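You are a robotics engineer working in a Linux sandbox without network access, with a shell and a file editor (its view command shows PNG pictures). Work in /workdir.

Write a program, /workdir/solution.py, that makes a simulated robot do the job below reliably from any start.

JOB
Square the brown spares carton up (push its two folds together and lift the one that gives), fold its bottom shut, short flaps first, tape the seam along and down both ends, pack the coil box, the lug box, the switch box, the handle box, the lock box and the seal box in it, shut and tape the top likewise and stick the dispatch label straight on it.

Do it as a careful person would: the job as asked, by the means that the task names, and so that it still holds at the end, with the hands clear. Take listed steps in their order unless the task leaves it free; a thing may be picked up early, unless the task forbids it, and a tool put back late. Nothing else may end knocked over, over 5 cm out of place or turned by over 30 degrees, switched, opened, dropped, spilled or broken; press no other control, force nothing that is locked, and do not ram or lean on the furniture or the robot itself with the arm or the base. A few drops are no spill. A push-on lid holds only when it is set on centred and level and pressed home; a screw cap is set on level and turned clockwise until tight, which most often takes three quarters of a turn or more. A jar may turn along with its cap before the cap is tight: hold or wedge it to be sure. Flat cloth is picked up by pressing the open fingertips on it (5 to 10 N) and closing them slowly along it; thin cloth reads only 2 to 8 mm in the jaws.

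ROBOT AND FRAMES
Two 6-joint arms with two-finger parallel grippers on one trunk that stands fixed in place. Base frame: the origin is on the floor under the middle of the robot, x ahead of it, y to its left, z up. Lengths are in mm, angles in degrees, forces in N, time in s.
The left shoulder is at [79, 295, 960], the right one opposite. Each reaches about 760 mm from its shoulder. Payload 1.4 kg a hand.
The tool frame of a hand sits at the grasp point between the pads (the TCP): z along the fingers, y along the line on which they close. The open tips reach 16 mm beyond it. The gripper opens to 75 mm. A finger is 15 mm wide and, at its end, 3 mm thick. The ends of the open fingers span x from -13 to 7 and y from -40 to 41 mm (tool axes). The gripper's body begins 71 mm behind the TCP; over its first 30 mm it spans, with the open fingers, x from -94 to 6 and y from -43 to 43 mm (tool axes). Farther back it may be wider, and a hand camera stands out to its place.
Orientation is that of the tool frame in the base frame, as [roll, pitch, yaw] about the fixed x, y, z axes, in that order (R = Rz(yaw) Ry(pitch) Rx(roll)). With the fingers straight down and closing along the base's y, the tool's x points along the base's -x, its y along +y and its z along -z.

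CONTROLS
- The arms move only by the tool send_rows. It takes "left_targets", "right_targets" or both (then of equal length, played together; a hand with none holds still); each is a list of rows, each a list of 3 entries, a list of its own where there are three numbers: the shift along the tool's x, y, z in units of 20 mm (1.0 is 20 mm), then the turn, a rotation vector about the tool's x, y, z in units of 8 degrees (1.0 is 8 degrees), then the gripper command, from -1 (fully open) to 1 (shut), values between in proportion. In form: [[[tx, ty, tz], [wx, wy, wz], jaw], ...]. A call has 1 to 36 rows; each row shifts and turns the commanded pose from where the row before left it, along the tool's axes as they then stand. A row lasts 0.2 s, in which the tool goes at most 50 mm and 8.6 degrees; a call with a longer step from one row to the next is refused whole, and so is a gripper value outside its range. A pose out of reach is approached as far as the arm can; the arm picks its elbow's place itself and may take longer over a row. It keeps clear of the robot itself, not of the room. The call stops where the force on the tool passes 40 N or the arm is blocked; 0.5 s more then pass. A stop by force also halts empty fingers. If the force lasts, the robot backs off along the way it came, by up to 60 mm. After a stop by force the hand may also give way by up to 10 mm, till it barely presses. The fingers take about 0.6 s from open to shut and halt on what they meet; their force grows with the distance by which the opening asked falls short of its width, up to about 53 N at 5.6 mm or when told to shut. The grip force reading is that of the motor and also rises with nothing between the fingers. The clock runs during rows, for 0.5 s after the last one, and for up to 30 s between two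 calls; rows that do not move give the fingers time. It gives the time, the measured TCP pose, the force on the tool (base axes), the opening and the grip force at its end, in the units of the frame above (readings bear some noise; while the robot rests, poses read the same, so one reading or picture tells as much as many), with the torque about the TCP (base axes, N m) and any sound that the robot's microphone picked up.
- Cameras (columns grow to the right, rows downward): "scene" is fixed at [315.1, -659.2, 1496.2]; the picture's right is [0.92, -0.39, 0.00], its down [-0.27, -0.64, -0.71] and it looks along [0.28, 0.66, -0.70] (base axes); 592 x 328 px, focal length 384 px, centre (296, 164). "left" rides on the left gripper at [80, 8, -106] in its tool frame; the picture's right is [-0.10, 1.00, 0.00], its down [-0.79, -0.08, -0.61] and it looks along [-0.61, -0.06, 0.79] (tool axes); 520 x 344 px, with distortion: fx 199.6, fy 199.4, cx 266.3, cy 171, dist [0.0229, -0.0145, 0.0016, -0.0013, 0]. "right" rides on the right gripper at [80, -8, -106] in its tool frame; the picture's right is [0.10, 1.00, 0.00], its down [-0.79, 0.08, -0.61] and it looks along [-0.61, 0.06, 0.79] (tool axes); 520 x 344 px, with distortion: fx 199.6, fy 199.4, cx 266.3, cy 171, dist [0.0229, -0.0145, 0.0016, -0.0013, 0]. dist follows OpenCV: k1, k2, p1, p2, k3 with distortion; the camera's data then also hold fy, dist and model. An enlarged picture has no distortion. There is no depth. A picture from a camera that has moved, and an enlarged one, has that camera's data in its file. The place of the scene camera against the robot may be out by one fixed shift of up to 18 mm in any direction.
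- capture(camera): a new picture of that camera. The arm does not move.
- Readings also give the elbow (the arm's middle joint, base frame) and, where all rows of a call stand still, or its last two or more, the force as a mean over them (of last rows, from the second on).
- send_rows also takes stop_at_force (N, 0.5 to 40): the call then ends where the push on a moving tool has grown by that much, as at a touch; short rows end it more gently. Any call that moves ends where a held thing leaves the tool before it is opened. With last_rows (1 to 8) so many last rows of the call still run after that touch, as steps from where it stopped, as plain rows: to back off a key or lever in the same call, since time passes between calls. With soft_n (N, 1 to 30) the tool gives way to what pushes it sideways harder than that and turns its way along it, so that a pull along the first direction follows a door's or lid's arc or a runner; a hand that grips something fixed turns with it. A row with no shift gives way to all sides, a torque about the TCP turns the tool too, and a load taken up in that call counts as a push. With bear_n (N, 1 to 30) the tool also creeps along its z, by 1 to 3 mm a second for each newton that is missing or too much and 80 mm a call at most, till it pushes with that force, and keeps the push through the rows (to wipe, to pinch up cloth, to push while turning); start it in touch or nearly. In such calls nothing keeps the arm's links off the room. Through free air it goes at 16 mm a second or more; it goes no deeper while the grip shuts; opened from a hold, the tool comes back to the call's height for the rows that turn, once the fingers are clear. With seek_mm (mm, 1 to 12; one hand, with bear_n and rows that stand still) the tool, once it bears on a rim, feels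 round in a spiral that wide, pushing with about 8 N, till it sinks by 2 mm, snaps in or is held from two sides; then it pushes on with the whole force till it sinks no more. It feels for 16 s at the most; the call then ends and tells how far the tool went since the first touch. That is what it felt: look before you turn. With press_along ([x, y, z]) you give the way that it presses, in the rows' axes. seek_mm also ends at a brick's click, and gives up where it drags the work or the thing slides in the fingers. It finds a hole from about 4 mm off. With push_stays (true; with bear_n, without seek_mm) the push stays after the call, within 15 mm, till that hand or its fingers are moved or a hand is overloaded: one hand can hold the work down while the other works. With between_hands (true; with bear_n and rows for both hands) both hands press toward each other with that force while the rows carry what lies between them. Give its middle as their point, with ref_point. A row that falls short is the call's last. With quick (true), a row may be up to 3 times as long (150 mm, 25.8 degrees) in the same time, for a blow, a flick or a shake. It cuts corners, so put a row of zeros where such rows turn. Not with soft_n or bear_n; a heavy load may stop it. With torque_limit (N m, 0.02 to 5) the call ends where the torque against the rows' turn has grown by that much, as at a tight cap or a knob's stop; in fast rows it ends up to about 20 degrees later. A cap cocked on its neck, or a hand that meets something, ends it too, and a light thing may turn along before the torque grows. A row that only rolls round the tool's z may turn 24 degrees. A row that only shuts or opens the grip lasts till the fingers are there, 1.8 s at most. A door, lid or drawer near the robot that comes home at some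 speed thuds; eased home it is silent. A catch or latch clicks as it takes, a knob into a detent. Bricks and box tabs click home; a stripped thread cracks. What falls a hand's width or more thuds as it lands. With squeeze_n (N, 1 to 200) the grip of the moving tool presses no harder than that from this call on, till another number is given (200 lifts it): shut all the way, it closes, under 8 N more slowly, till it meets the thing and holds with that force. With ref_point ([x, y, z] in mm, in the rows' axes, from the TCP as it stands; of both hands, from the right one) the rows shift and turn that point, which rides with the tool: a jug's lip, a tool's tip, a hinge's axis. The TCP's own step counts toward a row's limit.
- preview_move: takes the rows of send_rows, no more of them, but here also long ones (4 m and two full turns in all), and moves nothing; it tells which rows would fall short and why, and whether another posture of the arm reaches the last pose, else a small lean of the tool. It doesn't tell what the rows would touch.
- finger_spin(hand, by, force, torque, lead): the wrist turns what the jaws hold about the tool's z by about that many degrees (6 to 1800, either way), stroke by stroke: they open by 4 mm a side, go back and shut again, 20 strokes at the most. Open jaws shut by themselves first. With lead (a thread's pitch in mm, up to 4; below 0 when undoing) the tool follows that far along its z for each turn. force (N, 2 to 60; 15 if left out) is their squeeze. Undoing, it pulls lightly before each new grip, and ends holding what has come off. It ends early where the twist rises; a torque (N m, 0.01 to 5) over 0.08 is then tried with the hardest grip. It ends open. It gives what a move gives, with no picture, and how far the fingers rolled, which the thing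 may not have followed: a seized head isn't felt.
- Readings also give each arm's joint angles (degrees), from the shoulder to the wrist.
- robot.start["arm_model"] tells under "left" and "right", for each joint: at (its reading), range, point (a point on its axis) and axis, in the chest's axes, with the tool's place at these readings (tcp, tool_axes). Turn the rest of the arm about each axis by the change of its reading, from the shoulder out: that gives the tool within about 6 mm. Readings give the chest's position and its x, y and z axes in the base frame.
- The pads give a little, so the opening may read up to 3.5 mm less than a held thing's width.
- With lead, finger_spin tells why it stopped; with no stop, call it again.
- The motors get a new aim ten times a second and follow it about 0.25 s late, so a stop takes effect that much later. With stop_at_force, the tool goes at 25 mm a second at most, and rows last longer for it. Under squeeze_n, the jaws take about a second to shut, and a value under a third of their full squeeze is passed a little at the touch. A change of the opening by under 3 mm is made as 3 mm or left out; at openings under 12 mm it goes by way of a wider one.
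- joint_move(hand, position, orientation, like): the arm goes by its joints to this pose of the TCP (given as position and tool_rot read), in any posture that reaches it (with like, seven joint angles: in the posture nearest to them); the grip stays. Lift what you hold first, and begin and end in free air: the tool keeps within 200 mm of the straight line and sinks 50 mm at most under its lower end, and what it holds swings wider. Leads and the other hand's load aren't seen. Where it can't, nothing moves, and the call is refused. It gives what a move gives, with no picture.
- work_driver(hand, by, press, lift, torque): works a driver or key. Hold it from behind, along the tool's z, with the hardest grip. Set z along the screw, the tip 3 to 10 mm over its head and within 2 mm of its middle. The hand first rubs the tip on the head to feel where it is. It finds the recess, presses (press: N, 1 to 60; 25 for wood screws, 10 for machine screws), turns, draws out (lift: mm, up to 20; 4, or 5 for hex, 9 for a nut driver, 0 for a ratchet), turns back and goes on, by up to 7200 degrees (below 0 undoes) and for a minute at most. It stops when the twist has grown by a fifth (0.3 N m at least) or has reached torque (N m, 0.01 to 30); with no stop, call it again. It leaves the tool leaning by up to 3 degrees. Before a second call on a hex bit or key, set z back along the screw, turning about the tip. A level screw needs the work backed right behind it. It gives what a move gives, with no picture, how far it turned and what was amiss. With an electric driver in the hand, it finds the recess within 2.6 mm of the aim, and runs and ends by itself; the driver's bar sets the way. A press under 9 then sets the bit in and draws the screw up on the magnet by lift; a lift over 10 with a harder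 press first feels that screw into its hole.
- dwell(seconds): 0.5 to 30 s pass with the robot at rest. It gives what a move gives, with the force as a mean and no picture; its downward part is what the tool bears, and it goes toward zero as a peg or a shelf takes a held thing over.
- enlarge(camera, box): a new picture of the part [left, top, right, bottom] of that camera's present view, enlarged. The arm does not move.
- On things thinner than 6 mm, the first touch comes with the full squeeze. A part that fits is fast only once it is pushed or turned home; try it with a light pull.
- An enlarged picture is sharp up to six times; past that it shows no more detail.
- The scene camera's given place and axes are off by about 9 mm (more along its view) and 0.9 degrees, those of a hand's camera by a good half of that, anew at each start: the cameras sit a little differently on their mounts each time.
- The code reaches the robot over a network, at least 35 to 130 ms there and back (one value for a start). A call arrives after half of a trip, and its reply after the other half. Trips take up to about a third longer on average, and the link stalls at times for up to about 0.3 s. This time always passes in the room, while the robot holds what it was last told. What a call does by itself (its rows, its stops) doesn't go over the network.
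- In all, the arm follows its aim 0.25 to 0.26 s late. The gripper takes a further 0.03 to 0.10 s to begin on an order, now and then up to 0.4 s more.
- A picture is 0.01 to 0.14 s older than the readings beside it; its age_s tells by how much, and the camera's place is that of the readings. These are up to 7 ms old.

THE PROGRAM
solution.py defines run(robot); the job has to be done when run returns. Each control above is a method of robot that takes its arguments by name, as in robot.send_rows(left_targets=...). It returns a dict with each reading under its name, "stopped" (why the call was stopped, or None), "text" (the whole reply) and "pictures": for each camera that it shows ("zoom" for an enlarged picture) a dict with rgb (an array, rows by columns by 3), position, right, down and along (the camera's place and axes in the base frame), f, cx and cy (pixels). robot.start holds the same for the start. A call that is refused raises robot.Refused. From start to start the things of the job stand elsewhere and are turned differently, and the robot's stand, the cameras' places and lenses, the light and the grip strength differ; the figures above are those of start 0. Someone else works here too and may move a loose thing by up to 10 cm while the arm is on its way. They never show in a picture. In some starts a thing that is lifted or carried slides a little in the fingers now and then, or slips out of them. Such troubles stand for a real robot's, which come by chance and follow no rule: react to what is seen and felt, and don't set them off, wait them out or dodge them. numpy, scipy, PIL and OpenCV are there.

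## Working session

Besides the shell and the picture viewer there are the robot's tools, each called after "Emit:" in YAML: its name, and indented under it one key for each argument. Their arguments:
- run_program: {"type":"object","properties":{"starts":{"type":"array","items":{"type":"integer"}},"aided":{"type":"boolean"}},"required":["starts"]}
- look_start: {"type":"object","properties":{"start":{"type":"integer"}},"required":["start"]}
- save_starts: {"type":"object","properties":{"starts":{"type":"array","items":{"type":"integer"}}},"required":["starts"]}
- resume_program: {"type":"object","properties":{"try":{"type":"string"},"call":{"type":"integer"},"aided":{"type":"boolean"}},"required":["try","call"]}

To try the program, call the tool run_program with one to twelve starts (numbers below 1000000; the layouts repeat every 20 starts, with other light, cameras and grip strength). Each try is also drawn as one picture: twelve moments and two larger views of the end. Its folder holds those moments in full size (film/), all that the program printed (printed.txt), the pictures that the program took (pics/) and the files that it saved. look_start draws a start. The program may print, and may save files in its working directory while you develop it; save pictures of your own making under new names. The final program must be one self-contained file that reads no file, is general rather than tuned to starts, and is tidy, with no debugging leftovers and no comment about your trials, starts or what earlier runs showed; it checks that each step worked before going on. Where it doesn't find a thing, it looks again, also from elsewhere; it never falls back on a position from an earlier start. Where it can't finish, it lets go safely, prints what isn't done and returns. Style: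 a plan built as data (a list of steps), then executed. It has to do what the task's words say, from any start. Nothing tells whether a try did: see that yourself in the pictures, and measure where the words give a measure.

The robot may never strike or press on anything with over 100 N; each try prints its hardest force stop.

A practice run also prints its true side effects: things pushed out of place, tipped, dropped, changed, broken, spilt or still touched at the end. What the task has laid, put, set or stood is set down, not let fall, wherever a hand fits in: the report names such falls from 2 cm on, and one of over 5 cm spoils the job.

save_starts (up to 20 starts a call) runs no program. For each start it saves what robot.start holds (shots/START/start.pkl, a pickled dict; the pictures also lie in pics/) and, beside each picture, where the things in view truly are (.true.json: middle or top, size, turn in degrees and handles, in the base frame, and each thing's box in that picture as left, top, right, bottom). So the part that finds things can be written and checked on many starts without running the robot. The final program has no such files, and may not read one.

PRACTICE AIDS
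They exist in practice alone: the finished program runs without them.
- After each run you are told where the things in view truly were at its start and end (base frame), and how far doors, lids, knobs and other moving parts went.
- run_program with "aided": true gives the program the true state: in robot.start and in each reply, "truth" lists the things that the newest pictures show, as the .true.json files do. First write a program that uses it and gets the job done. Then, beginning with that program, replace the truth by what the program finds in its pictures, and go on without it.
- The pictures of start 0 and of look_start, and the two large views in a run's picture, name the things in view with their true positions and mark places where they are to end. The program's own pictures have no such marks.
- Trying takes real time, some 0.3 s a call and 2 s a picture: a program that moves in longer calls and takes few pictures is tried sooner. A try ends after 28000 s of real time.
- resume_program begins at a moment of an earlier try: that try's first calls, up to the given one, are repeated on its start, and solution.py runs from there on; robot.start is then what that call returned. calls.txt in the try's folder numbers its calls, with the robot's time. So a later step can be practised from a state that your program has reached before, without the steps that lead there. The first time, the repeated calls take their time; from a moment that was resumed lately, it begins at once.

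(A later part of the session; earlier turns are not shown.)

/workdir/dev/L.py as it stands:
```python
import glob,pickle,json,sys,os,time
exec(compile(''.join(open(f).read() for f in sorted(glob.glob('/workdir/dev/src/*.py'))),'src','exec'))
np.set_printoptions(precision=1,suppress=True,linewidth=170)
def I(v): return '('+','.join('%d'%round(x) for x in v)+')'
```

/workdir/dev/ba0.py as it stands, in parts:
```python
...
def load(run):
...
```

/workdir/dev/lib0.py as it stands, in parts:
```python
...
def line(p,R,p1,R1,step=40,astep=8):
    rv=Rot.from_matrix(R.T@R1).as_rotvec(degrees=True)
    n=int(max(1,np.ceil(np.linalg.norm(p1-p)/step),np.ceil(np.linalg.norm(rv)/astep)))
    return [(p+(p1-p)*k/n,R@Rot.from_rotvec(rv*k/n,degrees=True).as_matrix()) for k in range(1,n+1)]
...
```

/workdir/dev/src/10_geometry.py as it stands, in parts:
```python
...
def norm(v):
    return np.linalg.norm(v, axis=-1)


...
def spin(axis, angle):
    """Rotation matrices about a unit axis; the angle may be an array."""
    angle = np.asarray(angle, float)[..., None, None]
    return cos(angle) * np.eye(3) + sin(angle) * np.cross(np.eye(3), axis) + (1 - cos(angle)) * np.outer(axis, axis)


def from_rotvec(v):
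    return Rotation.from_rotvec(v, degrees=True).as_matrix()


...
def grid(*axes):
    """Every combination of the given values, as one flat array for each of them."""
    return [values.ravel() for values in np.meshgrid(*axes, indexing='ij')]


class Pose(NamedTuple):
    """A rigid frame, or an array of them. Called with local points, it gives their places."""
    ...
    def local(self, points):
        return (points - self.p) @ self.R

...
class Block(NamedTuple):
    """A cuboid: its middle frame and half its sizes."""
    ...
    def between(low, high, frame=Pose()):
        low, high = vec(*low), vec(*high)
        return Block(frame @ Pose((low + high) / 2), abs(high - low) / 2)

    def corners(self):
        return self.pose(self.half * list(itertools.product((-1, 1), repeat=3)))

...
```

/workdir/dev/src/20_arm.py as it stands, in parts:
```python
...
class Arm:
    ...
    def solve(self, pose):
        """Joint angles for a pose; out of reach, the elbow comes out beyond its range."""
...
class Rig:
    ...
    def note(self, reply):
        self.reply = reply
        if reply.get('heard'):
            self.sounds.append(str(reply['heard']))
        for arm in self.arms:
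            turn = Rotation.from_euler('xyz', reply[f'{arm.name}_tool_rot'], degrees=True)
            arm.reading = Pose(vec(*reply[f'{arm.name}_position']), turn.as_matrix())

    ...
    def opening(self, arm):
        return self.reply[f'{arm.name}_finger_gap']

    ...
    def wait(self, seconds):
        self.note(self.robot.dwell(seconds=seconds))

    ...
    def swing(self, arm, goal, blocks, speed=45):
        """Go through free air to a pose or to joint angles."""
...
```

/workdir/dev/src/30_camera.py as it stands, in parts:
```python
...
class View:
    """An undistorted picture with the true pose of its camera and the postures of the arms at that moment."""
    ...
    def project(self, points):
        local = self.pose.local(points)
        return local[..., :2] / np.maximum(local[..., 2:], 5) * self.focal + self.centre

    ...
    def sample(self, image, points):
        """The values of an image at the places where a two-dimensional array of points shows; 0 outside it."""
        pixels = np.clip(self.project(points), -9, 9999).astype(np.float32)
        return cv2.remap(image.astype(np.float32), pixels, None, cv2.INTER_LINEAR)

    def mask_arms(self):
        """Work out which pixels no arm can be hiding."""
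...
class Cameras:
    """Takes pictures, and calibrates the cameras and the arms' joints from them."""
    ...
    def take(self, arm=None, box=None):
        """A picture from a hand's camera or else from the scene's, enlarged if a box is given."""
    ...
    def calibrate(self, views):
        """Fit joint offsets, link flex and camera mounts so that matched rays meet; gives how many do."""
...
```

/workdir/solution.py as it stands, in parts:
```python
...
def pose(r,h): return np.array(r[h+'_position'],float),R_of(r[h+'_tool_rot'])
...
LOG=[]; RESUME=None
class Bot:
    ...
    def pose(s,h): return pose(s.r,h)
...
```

```bash
cd /workdir; cat > dev/tail.py <<'P'
# ---- dev harness
import sys,types,pickle,base64,zlib,time,traceback
np.set_printoptions(precision=1,suppress=True,linewidth=170)
def I(v): return '('+','.join('%d'%round(x) for x in v)+')'
_m=types.ModuleType('L'); _m.__dict__.update(globals()); sys.modules['L']=_m
Rig.__getstate__=lambda s:{k:v for k,v in s.__dict__.items() if k not in('robot','reply')}
TRUTH={}; FRESH={}; LOG=[]; LOGF=open('log.txt','w',buffering=1); VIEWS=[]
def log(*a): print(*a,file=LOGF)
class Spy:
    def __init__(s,r,n): s.r=r; s.start=r.start; s.Refused=r.Refused; s.n=n; s.t=0; s.see(r.start)
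    def see(s,r):
        T={t['name'].replace('brown spares ','').replace('carton ',''):t for t in r.get('truth',[])}; TRUTH.update(T); FRESH.update(T); return T
    def __getattr__(s,k):
        def f(**kw):
            s.n+=1; r=getattr(s.r,k)(**kw)
            if k in('send_rows','dwell'): FRESH.clear()
            T=s.see(r); s.t=r.get('t',s.t)
            ex={a:v for a,v in r.items() if not a.startswith(('left_','right_','chest')) and a not in('text','t','truth','pictures') and 'joints allow' not in a and 'stopped in' not in a and 'so far' not in a and v is not None}
            if ex and k in('send_rows','dwell'): log('  !!',s.n,s.t,str(ex)[:200])
            LOG.append((s.n,k,{a:v for a,v in r.items() if a not in('text','pictures','truth')},T)); return r
        return f
def st():
    T=FRESH
    return ' '.join('%s=%d'%(''.join(w[0] for w in k.split()[:2]),t['now']) for k,t in sorted(T.items()) if 'now' in t and k!='back wall' and abs(t['now'])>=1 and not(k=='right wall' and 'left wall' in T))+(' c%s %d %d'%(I(T['carton']['centre']),T['carton']['yaw'],T['carton']['tilt']) if 'carton' in T else '')
def show(rig,tag=''):
    log(tag,'#%d'%rig.robot.n,*['%s%s e%s F%s g%d'%(a.name[0],I(a.pose.p),I(a.pose.p-a.aim.pose.p),I(rig.reply[a.name+'_ft_force']),rig.opening(a)) for a in rig.arms],st())
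_take=Cameras.take
def _spy_take(s,*a,**k):
    v=_take(s,*a,**k); v.n=s.rig.robot.n; VIEWS.append(v); return v
Cameras.take=_spy_take
def checkpoint(job,tag=''):
    job.rig.wait(.5); n=job.rig.robot.n; pickle.dump((job,TRUTH),open(f'state{n}.pkl','wb')); log('CHECKPOINT',n,tag,'t',job.rig.robot.t)
def dump(name,x): pickle.dump(x,open(name+'.pkl','wb'))
def run(robot):
    robot=Spy(robot,RESUME[0] if RESUME else 0)
    if RESUME:
        job,T=pickle.loads(zlib.decompress(base64.b64decode(RESUME[1]))); TRUTH.update({**T,**TRUTH}); job.rig.robot=robot; job.rig.note(robot.start)
    else: job=Job(robot)
    try: experiment(job)
    except Exception as e: log(traceback.format_exc()); print('EXC',repr(e)[:200])
    dump('log',LOG); dump('views',(VIEWS,TRUTH,job))
P
cat > dev/b.py <<'P'
"b.py EXP [RUN CALL] : build a dev solution.py"
import sys,glob,base64,zlib
src=''.join(open(f).read() for f in sorted(glob.glob('/workdir/dev/src/*.py')))
if sys.argv[1]=='final': out=src.rstrip()+'\n'
else:
    res=None
    if len(sys.argv)>2:
        d=glob.glob(f'/workdir/runs/{sys.argv[2]}'+('' if '_' in sys.argv[2] else '_*'))[0]; res=(int(sys.argv[3]),base64.b64encode(zlib.compress(open(f'{d}/state{sys.argv[3]}.pkl','rb').read())))
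    out="__name__='L';"+src+f'RESUME={res!r}\n'+open('/workdir/dev/tail.py').read()+open(f'/workdir/dev/{sys.argv[1]}.py').read()
compile(out,'s','exec'); open('/workdir/solution.py','w').write(out)
P
cat > dev/src/40_tmp.py <<'P'
SURVEY = np.array([(-25, 10, 90, 80, 0, 0), (-35, 42, 55, 78, 10, 70), (-15, 22, 95, 45, 45, 95), (0, -15, 125, 20, 15, 40),
                   (10, 45, 45, 82, -5, 5), (25, 40, 60, 65, -35, -80), (15, 10, 120, 0, -35, -100), (25, -20, 100, 70, 0, 0)], float)
class Job:
    def __init__(self, robot):
        self.rig = Rig(robot); self.cameras = Cameras(self.rig)
P
cat > dev/f1.py <<'P'
def experiment(job):
    rig=job.rig; views=[]; blocks=[Block.between((0,-2000,0),(2000,2000,TABLE+90))]
    for arm in rig.arms:
        arm.gap=0
        for q in SURVEY:
            rig.swing(arm,q*vec(-arm.side,1,1,1,-arm.side,-arm.side),blocks); views.append(job.cameras.take(arm))
    v=job.cameras.take(); views.append(v); H,W=v.shape
    for x,y in zip(*grid((.15,.5),(.1,.5))): views.append(job.cameras.take(box=(x*W,y*H,(x+.45)*W,(y+.45)*H)))
    t=time.process_time(); n=job.cameras.calibrate(views); log(n,time.process_time()-t,*[(a.offset,round(a.flex,3)) for a in rig.arms]); checkpoint(job)
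P
python3 dev/b.py f1; cat > dev/dry2.py <<'P'
"kinematic dry run: dry2.py START [RUN CALL]"
import sys,runpy,pickle,json,glob,os,numpy as np
from scipy.spatial.transform import Rotation as Rot
i=int(sys.argv[1])
class Fake:
    class Refused(Exception): pass
    def __init__(s):
        s.start=pickle.load(open(f'/workdir/shots/{i%20}/start.pkl','rb'))
        if len(sys.argv)>2:
            d=glob.glob(f'/workdir/runs/{sys.argv[2]}_start{i}')[0]; e=[e for e in pickle.load(open(d+'/log.pkl','rb')) if e[0]==int(sys.argv[3])][0]; s.start.update(e[2])
        s.r=dict(s.start)
    def send_rows(s,**k):
        s.r=dict(s.r)
        for h in('left','right'):
            rows=k.get(h+'_targets')
            if not rows: continue
            p=np.array(s.r[h+'_position']);R=Rot.from_euler('xyz',s.r[h+'_tool_rot'],degrees=True)
            for t,w,j in rows:
                assert np.linalg.norm(t)<=2.5 and np.linalg.norm(w)<=1.075 and abs(j)<=1,(t,w,j)
                p=p+R.apply(np.array(t)*20);R=R*Rot.from_rotvec(np.array(w)*8,degrees=True)
            s.r[h+'_position']=list(p);s.r[h+'_tool_rot']=list(R.as_euler('xyz',degrees=True)); s.r[h+'_finger_gap']=37.5*(1-j); n=len(rows)
        s.r['t']=round(s.r['t']+.6+.2*n,1)
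        return s.r
    def dwell(s,**k): return s.r
    def capture(s,camera): return s.r
    def enlarge(s,camera,box): return {'pictures':{'zoom':s.start['pictures'][camera]}}
os.makedirs('/tmp/dry',exist_ok=True); os.chdir('/tmp/dry')
runpy.run_path('/workdir/solution.py')['run'](Fake())
P
python3 dev/dry2.py 0; tail -20 /tmp/dry/log.txt
```

```text
  !! 1 1.8 {'arm_model': {'left': {'at': [14.72, 11.42, 0.0, 97.78, 70.8, 90.31, 14.67], 'range': [[-148.0, 173.0], [-88.0, 118.0], [0.0, 0.0], [2.0, 175.0], [-88.0, 88.0], [2.0, 178.0], [-118.0, 118.0]], 'point
  !! 3 5.0 {'arm_model': {'left': {'at': [14.72, 11.42, 0.0, 97.78, 70.8, 90.31, 14.67], 'range': [[-148.0, 173.0], [-88.0, 118.0], [0.0, 0.0], [2.0, 175.0], [-88.0, 88.0], [2.0, 178.0], [-118.0, 118.0]], 'point
  !! 5 7.2 {'arm_model': {'left': {'at': [14.72, 11.42, 0.0, 97.78, 70.8, 90.31, 14.67], 'range': [[-148.0, 173.0], [-88.0, 118.0], [0.0, 0.0], [2.0, 175.0], [-88.0, 88.0], [2.0, 178.0], [-118.0, 118.0]], 'point
  !! 7 11.8 {'arm_model': {'left': {'at': [14.72, 11.42, 0.0, 97.78, 70.8, 90.31, 14.67], 'range': [[-148.0, 173.0], [-88.0, 118.0], [0.0, 0.0], [2.0, 175.0], [-88.0, 88.0], [2.0, 178.0], [-118.0, 118.0]], 'point
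  !! 9 14.4 {'arm_model': {'left': {'at': [14.72, 11.42, 0.0, 97.78, 70.8, 90.31, 14.67], 'range': [[-148.0, 173.0], [-88.0, 118.0], [0.0, 0.0], [2.0, 175.0], [-88.0, 88.0], [2.0, 178.0], [-118.0, 118.0]], 'point
  !! 11 18.2 {'arm_model': {'left': {'at': [14.72, 11.42, 0.0, 97.78, 70.8, 90.31, 14.67], 'range': [[-148.0, 173.0], [-88.0, 118.0], [0.0, 0.0], [2.0, 175.0], [-88.0, 88.0], [2.0, 178.0], [-118.0, 118.0]], 'point
  !! 13 19.8 {'arm_model': {'left': {'at': [14.72, 11.42, 0.0, 97.78, 70.8, 90.31, 14.67], 'range': [[-148.0, 173.0], [-88.0, 118.0], [0.0, 0.0], [2.0, 175.0], [-88.0, 88.0], [2.0, 178.0], [-118.0, 118.0]], 'point
  !! 15 24.0 {'arm_model': {'left': {'at': [14.72, 11.42, 0.0, 97.78, 70.8, 90.31, 14.67], 'range': [[-148.0, 173.0], [-88.0, 118.0], [0.0, 0.0], [2.0, 175.0], [-88.0, 88.0], [2.0, 178.0], [-118.0, 118.0]], 'point
  !! 17 26.8 {'arm_model': {'left': {'at': [14.72, 11.42, 0.0, 97.78, 70.8, 90.31, 14.67], 'range': [[-148.0, 173.0], [-88.0, 118.0], [0.0, 0.0], [2.0, 175.0], [-88.0, 88.0], [2.0, 178.0], [-118.0, 118.0]], 'point
  !! 19 30.0 {'arm_model': {'left': {'at': [14.72, 11.42, 0.0, 97.78, 70.8, 90.31, 14.67], 'range': [[-148.0, 173.0], [-88.0, 118.0], [0.0, 0.0], [2.0, 175.0], [-88.0, 88.0], [2.0, 178.0], [-118.0, 118.0]], 'point
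  !! 21 32.2 {'arm_model': {'left': {'at': [14.72, 11.42, 0.0, 97.78, 70.8, 90.31, 14.67], 'range': [[-148.0, 173.0], [-88.0, 118.0], [0.0, 0.0], [2.0, 175.0], [-88.0, 88.0], [2.0, 178.0], [-118.0, 118.0]], 'point
  !! 23 36.8 {'arm_model': {'left': {'at': [14.72, 11.42, 0.0, 97.78, 70.8, 90.31, 14.67], 'range': [[-148.0, 173.0], [-88.0, 118.0], [0.0, 0.0], [2.0, 175.0], [-88.0, 88.0], [2.0, 178.0], [-118.0, 118.0]], 'point
  !! 25 39.4 {'arm_model': {'left': {'at': [14.72, 11.42, 0.0, 97.78, 70.8, 90.31, 14.67], 'range': [[-148.0, 173.0], [-88.0, 118.0], [0.0, 0.0], [2.0, 175.0], [-88.0, 88.0], [2.0, 178.0], [-118.0, 118.0]], 'point
  !! 27 43.2 {'arm_model': {'left': {'at': [14.72, 11.42, 0.0, 97.78, 70.8, 90.31, 14.67], 'range': [[-148.0, 173.0], [-88.0, 118.0], [0.0, 0.0], [2.0, 175.0], [-88.0, 88.0], [2.0, 178.0], [-118.0, 118.0]], 'point
  !! 29 44.8 {'arm_model': {'left': {'at': [14.72, 11.42, 0.0, 97.78, 70.8, 90.31, 14.67], 'range': [[-148.0, 173.0], [-88.0, 118.0], [0.0, 0.0], [2.0, 175.0], [-88.0, 88.0], [2.0, 178.0], [-118.0, 118.0]], 'point
  !! 31 49.0 {'arm_model': {'left': {'at': [14.72, 11.42, 0.0, 97.78, 70.8, 90.31, 14.67], 'range': [[-148.0, 173.0], [-88.0, 118.0], [0.0, 0.0], [2.0, 175.0], [-88.0, 88.0], [2.0, 178.0], [-118.0, 118.0]], 'point
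364 3.19824708 (array([-3.5, -1.7,  5. , -6.2,  0.9, -1.2]), np.float64(0.053)) (array([ 4.3,  0.7,  1.5, -4.2, -1.5,  0.9]), np.float64(0.064))
  !! 38 49.0 {'arm_model': {'left': {'at': [14.72, 11.42, 0.0, 97.78, 70.8, 90.31, 14.67], 'range': [[-148.0, 173.0], [-88.0, 118.0], [0.0, 0.0], [2.0, 175.0], [-88.0, 88.0], [2.0, 178.0], [-118.0, 118.0]], 'point
CHECKPOINT 38  t 49.0
```

```bash
cd /workdir; sed -i "s/a not in('text','t','truth','pictures') and/a not in('text','t','truth','pictures','arm_model') and/" dev/tail.py; python3 dev/b.py f1
```

```text
(no output)
```

Emit:
run_program:
  starts: [0,1,9]
  aided: true

```text
start 0: the program ran to its end; ended at 53 s after 38 calls; force stops 0; side effects: none; picture: runs/030_start0/film.png
truly, at the start (base frame, mm): brown spares carton middle [493.0, -65.0, 742.0], turned -75.0 degrees; coil box middle [620.0, 199.0, 759.0], turned -93.0 degrees; brown spares carton inside top [450.0, -76.0, 818.0], turned -75.0 degrees; lug box middle [615.0, 103.0, 757.0], turned 108.0 degrees; switch box middle [524.0, 132.0, 755.0], turned -177.0 degrees; handle box middle [436.0, 208.0, 754.0], turned -80.0 degrees; lock box middle [573.0, 320.0, 753.0], turned -13.0 degrees; seal box middle [492.0, 302.0, 752.0], turned -3.0 degrees; dispatch label middle [725.0, 154.0, 815.0], turned -79.0 degrees; brown spares carton front bottom flap middle [407.0, -88.0, 742.0], turned to 0.0 degrees (shut 90.0, open 0.0); brown spares carton left bottom flap middle [402.0, -53.0, 748.0], turned to 0.0 degrees (shut 90.0, open 0.0); brown spares carton back bottom flap middle [445.0, -233.0, 751.0], turned to 0.0 degrees (shut 90.0, open 0.0); brown spares carton left wall middle [484.0, -31.0, 748.0], turned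 to 2.0 degrees (shut 90.0, open 0.0); brown spares carton back wall middle [531.0, -210.0, 751.0], turned to 178.0 degrees (shut 90.0, open 0.0); brown spares carton left top flap middle [567.0, -10.0, 748.0], turned to 0.0 degrees (shut 90.0, open 0.0); brown spares carton front top flap middle [579.0, -43.0, 742.0], turned to 0.0 degrees (shut 90.0, open 0.0)
truly, at the end (base frame, mm): brown spares carton middle [493.0, -65.0, 742.0], turned -75.0 degrees; coil box middle [620.0, 199.0, 759.0], turned -93.0 degrees; brown spares carton inside top [450.0, -76.0, 818.0], turned -75.0 degrees; lug box middle [615.0, 103.0, 757.0], turned 108.0 degrees; switch box middle [524.0, 132.0, 755.0], turned -177.0 degrees; handle box middle [436.0, 208.0, 754.0], turned -80.0 degrees; lock box middle [573.0, 320.0, 753.0], turned -13.0 degrees; seal box middle [492.0, 302.0, 752.0], turned -3.0 degrees; dispatch label middle [725.0, 154.0, 815.0], turned -79.0 degrees; brown spares carton back bottom flap middle [445.0, -233.0, 751.0], turned to 0.0 degrees (shut 90.0, open 0.0); brown spares carton front bottom flap middle [407.0, -88.0, 742.0], turned to 0.0 degrees (shut 90.0, open 0.0); brown spares carton right bottom flap middle [458.0, -266.0, 744.0], turned to -0.0 degrees (shut 90.0, open 0.0); brown spares carton left bottom flap middle [402.0, -53.0, 748.0], turned to 0.0 degrees (shut 90.0, open 0.0); brown spares carton back wall middle [531.0, -210.0, 751.0], turned to 178.0 degrees (shut 90.0, open 0.0); brown spares carton right wall middle [540.0, -245.0, 744.0], turned to 2.0 degrees (shut 90.0, open 0.0); brown spares carton left wall middle [484.0, -31.0, 748.0], turned to 2.0 degrees (shut 90.0, open 0.0)
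truly, parts that move: brown spares carton front bottom flap turns from 90 (shut) to 0 (open) degrees: 0 at the start, 0 to 0 on the way, 0 at the end; brown spares carton left bottom flap turns from 90 (shut) to 0 (open) degrees: 0 at the start, 0 to 0 on the way, 0 at the end; brown spares carton back bottom flap turns from 90 (shut) to 0 (open) degrees: 0 at the start, 0 to 0 on the way, 0 at the end; brown spares carton left wall turns from 90 (shut) to 0 (open) degrees: 2 at the start, 2 to 2 on the way, 2 at the end; brown spares carton back wall turns from 90 (shut) to 0 (open) degrees: 178 at the start, 178 to 178 on the way, 178 at the end; brown spares carton left top flap turns from 90 (shut) to 0 (open) degrees: 0 at the start, 0 to 0 on the way, 0 at the end; brown spares carton front top flap turns from 90 (shut) to 0 (open) degrees: 0 at the start, 0 to 0 on the way, 0 at the end; brown spares carton back top flap turns from 90 (shut) to 0 (open) degrees: 0 at the start, 0 to 0 on the way, 0 at the end

start 1: the program ran to its end; ended at 53 s after 38 calls; force stops 0; side effects: none; picture: runs/030_start1/film.png
truly, at the start (base frame, mm): brown spares carton middle [473.0, -253.0, 742.0], turned -69.0 degrees; coil box middle [376.0, 134.0, 759.0], turned -79.0 degrees; brown spares carton inside top [432.0, -269.0, 818.0], turned -69.0 degrees; lug box middle [480.0, -70.0, 757.0], turned 107.0 degrees; switch box middle [493.0, 8.0, 755.0], turned 84.0 degrees; handle box middle [289.0, 201.0, 754.0], turned 7.0 degrees; lock box middle [527.0, 136.0, 753.0], turned -146.0 degrees; seal box middle [388.0, -55.0, 752.0], turned -110.0 degrees; dispatch label middle [644.0, -12.0, 815.0], turned -64.0 degrees; brown spares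 carton left bottom flap middle [381.0, -251.0, 748.0], turned to 0.0 degrees (shut 90.0, open 0.0); brown spares carton front bottom flap middle [391.0, -286.0, 742.0], turned to 0.0 degrees (shut 90.0, open 0.0); brown spares carton left wall middle [460.0, -221.0, 748.0], turned to 2.0 degrees (shut 90.0, open 0.0); brown spares carton back bottom flap middle [445.0, -425.0, 751.0], turned to 0.0 degrees (shut 90.0, open 0.0); brown spares carton left top flap middle [540.0, -190.0, 748.0], turned to 0.0 degrees (shut 90.0, open 0.0); brown spares carton front top flap middle [556.0, -221.0, 742.0], turned to 0.0 degrees (shut 90.0, open 0.0); brown spares carton back wall middle [528.0, -393.0, 751.0], turned to 178.0 degrees (shut 90.0, open 0.0)
truly, at the end (base frame, mm): brown spares carton middle [473.0, -253.0, 742.0], turned -69.0 degrees; coil box middle [376.0, 134.0, 759.0], turned -79.0 degrees; brown spares carton inside top [432.0, -269.0, 818.0], turned -69.0 degrees; lug box middle [480.0, -70.0, 757.0], turned 107.0 degrees; switch box middle [493.0, 8.0, 755.0], turned 84.0 degrees; handle box middle [289.0, 201.0, 754.0], turned 7.0 degrees; lock box middle [527.0, 136.0, 753.0], turned -146.0 degrees; seal box middle [388.0, -55.0, 752.0], turned -110.0 degrees; dispatch label middle [644.0, -12.0, 815.0], turned -64.0 degrees; brown spares carton left bottom flap middle [381.0, -251.0, 748.0], turned to 0.0 degrees (shut 90.0, open 0.0); brown spares carton front bottom flap middle [391.0, -286.0, 742.0], turned to 0.0 degrees (shut 90.0, open 0.0); brown spares carton left wall middle [460.0, -221.0, 748.0], turned to 2.0 degrees (shut 90.0, open 0.0); brown spares carton left top flap middle [540.0, -190.0, 748.0], turned to 0.0 degrees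 (shut 90.0, open 0.0); brown spares carton back bottom flap middle [445.0, -425.0, 751.0], turned to 0.0 degrees (shut 90.0, open 0.0); brown spares carton front top flap middle [556.0, -221.0, 742.0], turned to 0.0 degrees (shut 90.0, open 0.0)
truly, parts that move: brown spares carton left bottom flap turns from 90 (shut) to 0 (open) degrees: 0 at the start, 0 to 0 on the way, 0 at the end; brown spares carton front bottom flap turns from 90 (shut) to 0 (open) degrees: 0 at the start, 0 to 0 on the way, 0 at the end; brown spares carton left wall turns from 90 (shut) to 0 (open) degrees: 2 at the start, 2 to 2 on the way, 2 at the end; brown spares carton back bottom flap turns from 90 (shut) to 0 (open) degrees: 0 at the start, 0 to 0 on the way, 0 at the end; brown spares carton left top flap turns from 90 (shut) to 0 (open) degrees: 0 at the start, 0 to 0 on the way, 0 at the end; brown spares carton front top flap turns from 90 (shut) to 0 (open) degrees: 0 at the start, 0 to 0 on the way, 0 at the end; brown spares carton back wall turns from 90 (shut) to 0 (open) degrees: 178 at the start, 178 to 178 on the way, 178 at the end; brown spares carton back top flap turns from 90 (shut) to 0 (open) degrees: 0 at the start, 0 to 0 on the way, 0 at the end

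start 9: the program ran to its end; ended at 53 s after 38 calls; force stops 0; side effects: none; picture: runs/030_start9/film.png
truly, at the start (base frame, mm): brown spares carton middle [477.0, -241.0, 742.0], turned -77.0 degrees; coil box middle [449.0, 150.0, 759.0], turned 6.0 degrees; brown spares carton inside top [434.0, -250.0, 818.0], turned -77.0 degrees; lug box middle [576.0, 98.0, 757.0], turned 117.0 degrees; switch box middle [470.0, -58.0, 755.0], turned 173.0 degrees; handle box middle [336.0, 131.0, 754.0], turned -73.0 degrees; lock box middle [420.0, 55.0, 753.0], turned -129.0 degrees; seal box middle [327.0, -99.0, 752.0], turned 79.0 degrees; dispatch label middle [563.0, -22.0, 815.0], turned -85.0 degrees; brown spares carton left bottom flap middle [387.0, -225.0, 748.0], turned to 0.0 degrees (shut 90.0, open 0.0); brown spares carton front bottom flap middle [391.0, -260.0, 742.0], turned to 0.0 degrees (shut 90.0, open 0.0); brown spares carton left wall middle [470.0, -206.0, 748.0], turned to 2.0 degrees (shut 90.0, open 0.0); brown spares carton back bottom flap middle [424.0, -406.0, 751.0], turned to 0.0 degrees (shut 90.0, open 0.0); brown spares carton back wall middle [510.0, -387.0, 751.0], turned to 178.0 degrees (shut 90.0, open 0.0); brown spares carton left top flap middle [553.0, -188.0, 748.0], turned to 0.0 degrees (shut 90.0, open 0.0); brown spares carton front top flap middle [564.0, -221.0, 742.0], turned to 0.0 degrees (shut 90.0, open 0.0)
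truly, at the end (base frame, mm): brown spares carton middle [477.0, -241.0, 742.0], turned -77.0 degrees; coil box middle [449.0, 150.0, 759.0], turned 6.0 degrees; brown spares carton inside top [434.0, -250.0, 818.0], turned -77.0 degrees; lug box middle [576.0, 98.0, 757.0], turned 117.0 degrees; switch box middle [470.0, -58.0, 755.0], turned 173.0 degrees; handle box middle [336.0, 131.0, 754.0], turned -73.0 degrees; lock box middle [420.0, 55.0, 753.0], turned -129.0 degrees; seal box middle [327.0, -99.0, 752.0], turned 79.0 degrees; dispatch label middle [563.0, -22.0, 815.0], turned -85.0 degrees; brown spares carton left bottom flap middle [387.0, -225.0, 748.0], turned to 0.0 degrees (shut 90.0, open 0.0); brown spares carton front bottom flap middle [391.0, -260.0, 742.0], turned to 0.0 degrees (shut 90.0, open 0.0); brown spares carton left wall middle [470.0, -206.0, 748.0], turned to 2.0 degrees (shut 90.0, open 0.0); brown spares carton back bottom flap middle [424.0, -406.0, 751.0], turned to 0.0 degrees (shut 90.0, open 0.0); brown spares carton left top flap middle [553.0, -188.0, 748.0], turned to 0.0 degrees (shut 90.0, open 0.0); brown spares carton right bottom flap middle [435.0, -440.0, 744.0], turned to -0.0 degrees (shut 90.0, open 0.0); brown spares carton back wall middle [510.0, -387.0, 751.0], turned to 178.0 degrees (shut 90.0, open 0.0)
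truly, parts that move: brown spares carton left bottom flap turns from 90 (shut) to 0 (open) degrees: 0 at the start, 0 to 0 on the way, 0 at the end; brown spares carton front bottom flap turns from 90 (shut) to 0 (open) degrees: 0 at the start, 0 to 0 on the way, 0 at the end; brown spares carton left wall turns from 90 (shut) to 0 (open) degrees: 2 at the start, 2 to 2 on the way, 2 at the end; brown spares carton back bottom flap turns from 90 (shut) to 0 (open) degrees: 0 at the start, 0 to 0 on the way, 0 at the end; brown spares carton back wall turns from 90 (shut) to 0 (open) degrees: 178 at the start, 178 to 178 on the way, 178 at the end; brown spares carton left top flap turns from 90 (shut) to 0 (open) degrees: 0 at the start, 0 to 0 on the way, 0 at the end; brown spares carton front top flap turns from 90 (shut) to 0 (open) degrees: 0 at the start, 0 to 0 on the way, 0 at the end; brown spares carton back top flap turns from 90 (shut) to 0 (open) degrees: 0 at the start, 0 to 0 on the way, 0 at the end
```

```bash
cd /workdir; cat runs/030_*/log.txt
```

```text
2929 1.96084689 (array([-1.5,  0.8,  0.5, -0.2, -0.1,  1.9]), np.float64(-0.007)) (array([-2. ,  1.1,  0.4,  4.2,  0.5, -1.6]), np.float64(0.03))
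CHECKPOINT 38  t 53.4
2178 1.9892996369999998 (array([-0.3, -0.5, -0.3, -0.9,  1.1, -3.3]), np.float64(0.068)) (array([-0. ,  1.8, -1.3, -0.6, -1.5, -2.1]), np.float64(-0.007))
CHECKPOINT 38  t 53.2
2309 1.935783333 (array([-0.6,  2.1, -1.4,  0.4, -0.2,  1.6]), np.float64(0.02)) (array([-1. ,  0.9, -0.4,  2.8,  0. , -0.4]), np.float64(0.033))
CHECKPOINT 38  t 53.0
```

```bash
cd /workdir; cat >> dev/L.py <<'P'
def loadviews(run): return pickle.load(open(glob.glob(f'/workdir/runs/{run}'+('' if '_' in run else '_*'))[0]+'/views.pkl','rb'))
def mont(ims,cols,sc=1,out='/workdir/pics/m.png'):
    ims=[cv2.resize(i,None,fx=sc,fy=sc,interpolation=cv2.INTER_AREA if sc<1 else cv2.INTER_CUBIC) for i in ims]; ims=[i if i.ndim==3 else np.dstack([i]*3) for i in ims]
    H=max(i.shape[0] for i in ims);W=max(i.shape[1] for i in ims); M=np.zeros(((len(ims)+cols-1)//cols*H,cols*W,3),np.uint8)
    for k,i in enumerate(ims): M[k//cols*H:k//cols*H+i.shape[0],k%cols*W:k%cols*W+i.shape[1]]=i
    cv2.imwrite(out,M[:,:,::-1])
EDG=[(a,b) for a in range(8) for b in range(a) if bin(a^b).count('1')==1]
def draw(v,blocks,k=1,col=(255,0,0),im=None):
    im=cv2.resize(v.rgb,None,fx=k,fy=k,interpolation=cv2.INTER_CUBIC) if im is None else im
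    for b in blocks:
        if (v.pose.local(b.corners())[:,2]<10).any(): continue
        P=(((v.project(b.corners())+.5)*k-.5)*16).round().astype(int)
        for i,j in EDG: cv2.line(im,tuple(map(int,P[i])),tuple(map(int,P[j])),col,1,cv2.LINE_AA,4)
    return im
def tblock(t): return Block(Pose(vec(*t['centre']),spin(Z,t['yaw'])),vec(*t['size'])/2)
P
cat > /tmp/a.py <<'P'
import sys; sys.path.insert(0,'/workdir/dev')
from L import *
V,T,job=loadviews('030_start0'); print({k:(t['centre'],t['size'],t['yaw']) for k,t in T.items() if 'size' in t and 'centre' in t and 'box' not in k})
ims=[]
for v in V[:17]+V[18:19]+V[19:21]:
    im=draw(v,[tblock(t) for k,t in T.items() if 'size' in t and 'centre' in t and k!='leaflet']); im[~v.free]=im[~v.free]*.7+(0,0,70); ims.append(im)
mont(ims,4,.95)
P
python3 /tmp/a.py
```

```text
{'carton': ([493.0, -65.0, 742.0], [220.0, 101.0, 4.0], -75.0), 'dispatch label': ([725.0, 154.0, 815.0], [76.0, 114.0, 0.0], -79.0), 'label feeder': ([751.0, 159.0, 777.0], [120.0, 118.0, 75.0], -79.0), 'blue tape gun': ([552.0, -575.0, 769.0], [307.0, 125.0, 58.0], 22.0)}
```

View /workdir/pics/m.png

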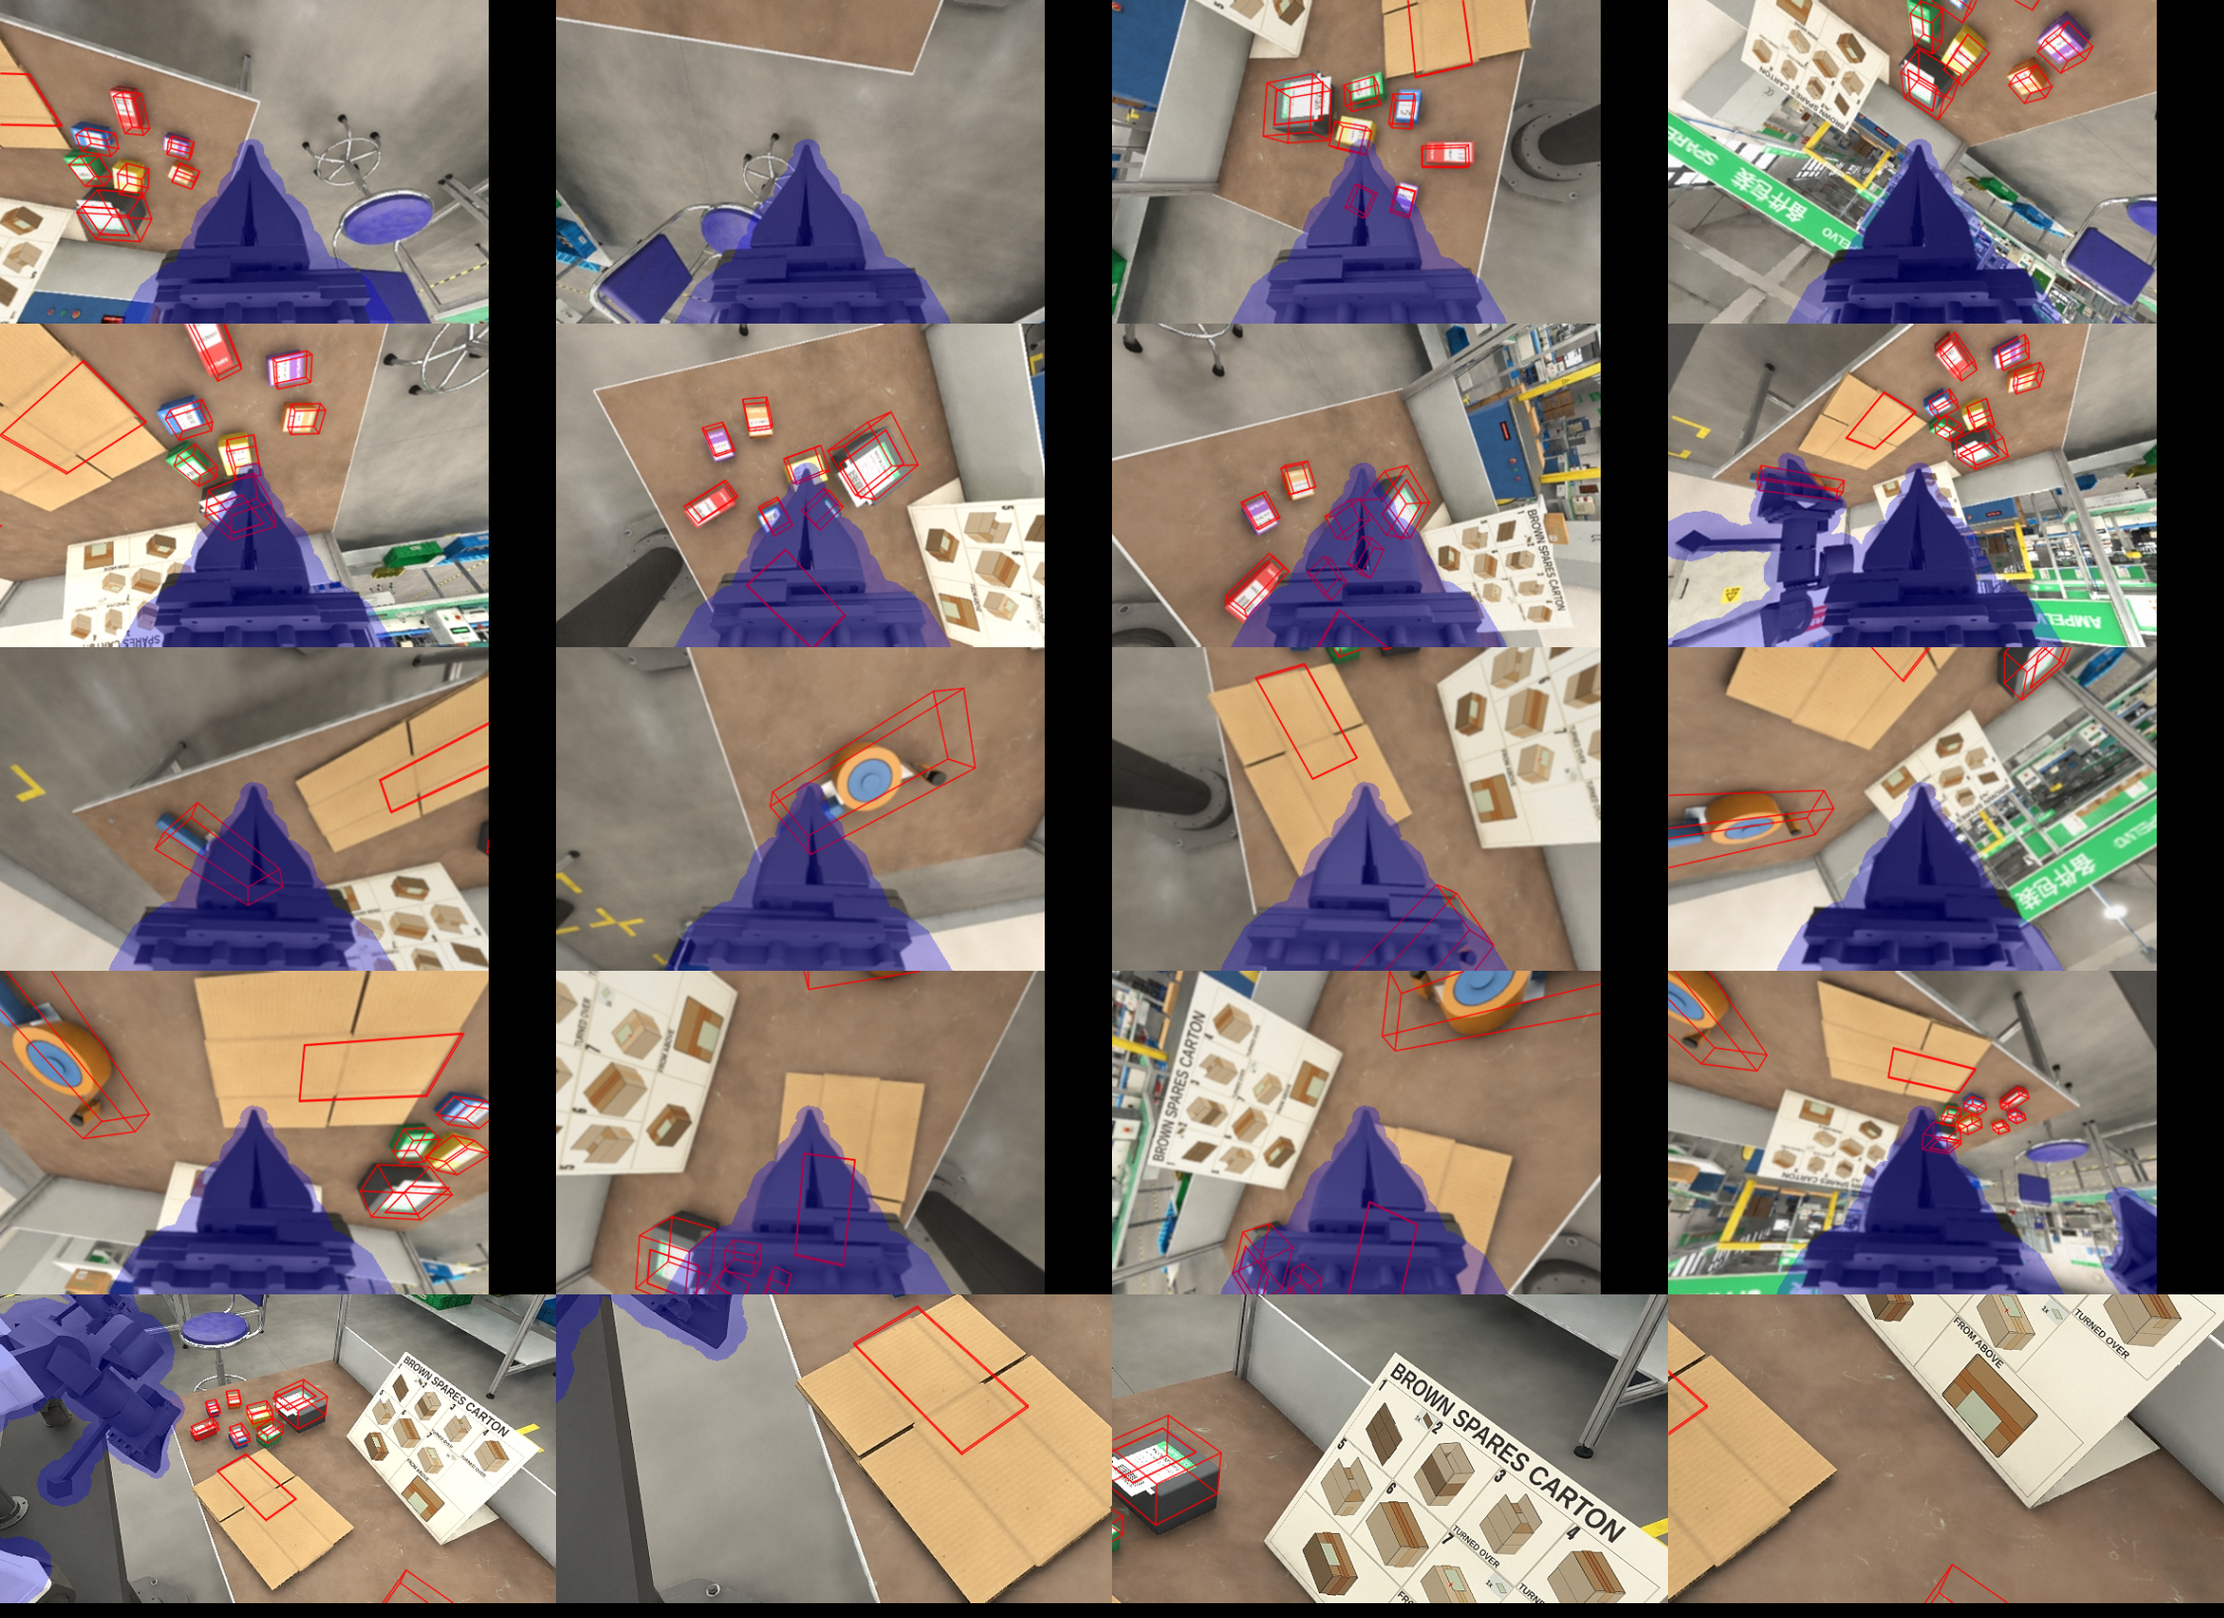

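```bash
cd /workdir; cat > /tmp/a.py <<'P'
import sys; sys.path.insert(0,'/workdir/dev')
from L import *
cols={'coil':(200,180,0),'lug':(0,160,0),'switch':(0,0,255),'handle':(255,0,0),'lock':(255,120,0),'seal':(150,0,200),'carton':(0,200,200),'table':(90,90,90),'roll':(255,0,255),'core':(0,0,0),'stand':(0,120,120)}
S={k:[] for k in cols}; G=[]
def med(v,c,r=3):
    u=v.project(vec(*c)).round().astype(int)
    if 5<u[0]<v.shape[1]-5 and 5<u[1]<v.shape[0]-5 and v.free[u[1],u[0]]: return np.median(v.rgb[u[1]-r:u[1]+r+1,u[0]-r:u[0]+r+1].reshape(-1,3),0)
def table(v):
    P=np.stack(grid(np.arange(380,700,8),np.arange(-600,320,8),[740]),-1)[None]; c=v.sample(v.rgb,P)[v.sample(v.free,P)>.99]+1; L=np.log(c/c[:,1:2])
    k=(L[:,0]>.08)&(L[:,0]<.45)&(L[:,2]<0)&(L[:,2]>-.6); c=c[k]; c=c[c[:,1]<np.percentile(c[:,1],50)]; return np.median(c/c[:,1:2],0)
class R0: pass
for s in range(20):
    r=R0(); r.start=pickle.load(open(f'shots/{s}/start.pkl','rb')); rig=Rig(r)
    for arm,c in((None,'scene'),(rig.left,'left'),(rig.right,'right')):
        v=View(r.start['pictures'][c],arm,{a:a.solve(a.reading) for a in rig.arms}); v.mask_arms(); t0=table(v); G.append(np.log(t0)); g=vec(1.285,1,.835)/t0
        for t in json.load(open(f'shots/{s}/pics/000_{c}.true.json'))['things']:
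            n=t['name'].split()[0]
            if n in S and 'box' in t:
                x0,y0,x1,y1=t['box']; p=v.rgb[max(0,y0):y1,max(0,x0):x1].reshape(-1,3).astype(float)
                if len(p)>50: p=p[np.argsort(np.ptp(p,axis=1))[-len(p)//5:]]; S[n]+=list(p[::len(p)//8]*g)
            if t['name'].endswith(('back wall','left wall')):
                for d in((0,0,0),(60,0,0),(-60,0,0)):
                    m=med(v,vec(*t['centre'])+d,1)
                    if m is not None: S['carton'].append(m*g)
        for x,y in zip(*grid((400,480,560,640),(-540,280))):
            m=med(v,(x,y,740),1)
            if m is not None: S['table'].append(m*g)
for s in(0,1,9):
    V,T,job=loadviews(f'030_start{s}'); t=T['blue tape gun']; F=Pose(vec(*t['centre']),spin(Z,t['yaw']))
    for v in V[8:16]:
        g=vec(1.285,1,.835)/table(v)
        for a in range(0,360,40):
            for n,p in(('roll',(37.5+44*cos(a),9.5+44*sin(a),24)),('core',(37.5+20*cos(a),9.5+20*sin(a),24))):
                m=med(v,F(p),1)
                if m is not None: S[n].append(m*g)
print(np.mean(G,0).round(3).tolist(),np.std(G,0).round(3).tolist())
im=np.full((700,1500,3),255,np.uint8)
for h in range(-60,300,10): cv2.line(im,(int((h+60)*4),0),(int((h+60)*4),700),(225,)*3); cv2.putText(im,str(h),(int((h+60)*4),695),0,.35,(0,0,0))
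for s in range(10): cv2.line(im,(0,680-68*s),(1500,680-68*s),(225,)*3); cv2.putText(im,str(s/10),(1460,680-68*s),0,.4,(0,0,0))
for k,p in S.items():
    if not p: continue
    for h,s,v in cv2.cvtColor(np.float32([p])/255,cv2.COLOR_RGB2HSV)[0]: cv2.circle(im,(int(((h+60)%360)*4),int(680-680*s)),2,cols[k],-1)
mont([im],1)
P
python3 /tmp/a.py
```

```text
[0.2029999941587448, 0.0, -0.20100000500679016] [0.032999999821186066, 0.0, 0.035999998450279236]
```

View /workdir/pics/m.png

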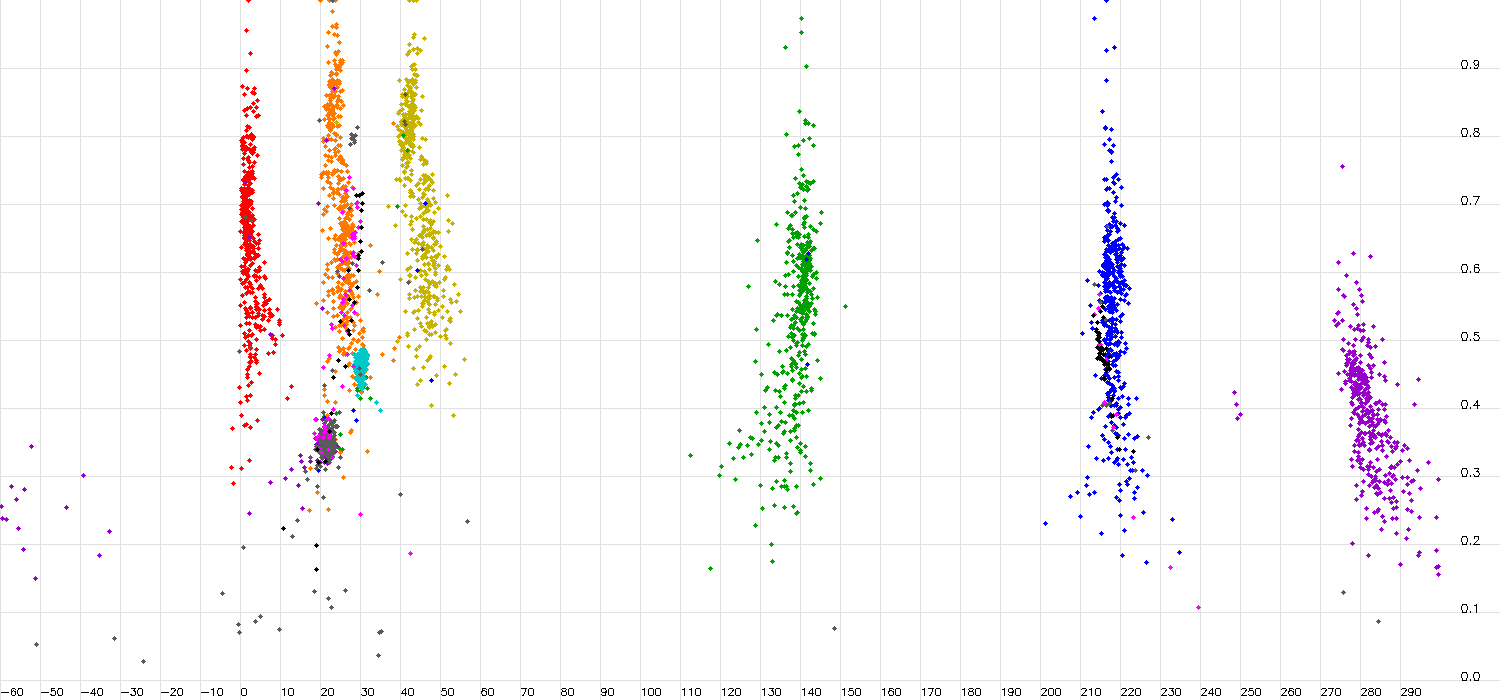

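```bash
cd /workdir; cat > /tmp/a.py <<'P'
import sys; sys.path.insert(0,'/workdir/dev')
from L import *
ims=[]
for s,n in ((9,18),(0,18),(9,20),(0,19)):
    V,T,job=loadviews(f'030_start{s}'); ims.append(V[n].rgb)
for s in (9,1):
    V,T,job=loadviews(f'030_start{s}'); ims.append(V[9].rgb); print({k:(t['centre'],t['size'],t['yaw']) for k,t in T.items() if k in('leaflet','label feeder','dispatch label','blue tape gun')})
mont(ims,2,1.5)
print(T['blue tape gun'])
P
python3 /tmp/a.py; grep -ho '"name": "leaflet"[^}]*' shots/*/pics/*.true.json | head -5; python3 - <<'P'
import json,glob
for f in glob.glob('/workdir/shots/*/pics/*.true.json'):
    for t in json.load(open(f))['things']:
        if t['name']=='leaflet': print(f[15:18],t)
P
```

```text
{'dispatch label': ([563.0, -22.0, 815.0], [76.0, 114.0, 0.0], -85.0), 'label feeder': ([588.0, -20.0, 777.0], [120.0, 118.0, 75.0], -85.0), 'blue tape gun': ([439.0, -743.0, 769.0], [307.0, 125.0, 58.0], 18.0), 'leaflet': ([752.0, -330.0, 873.0], [420.0, 193.0, 265.0], -90.0)}
{'dispatch label': ([644.0, -12.0, 815.0], [76.0, 114.0, 0.0], -64.0), 'label feeder': ([668.0, -1.0, 777.0], [120.0, 118.0, 75.0], -64.0), 'blue tape gun': ([535.0, -622.0, 769.0], [307.0, 125.0, 58.0], 5.0)}
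{'name': 'blue tape gun', 'centre': [535.0, -622.0, 769.0], 'size': [307.0, 125.0, 58.0], 'yaw': 5.0, 'tilt': 0, 'foot_top_z': [740.0, 798.0], 'handles': [[444.0, -648.0, 769.0]]}
```

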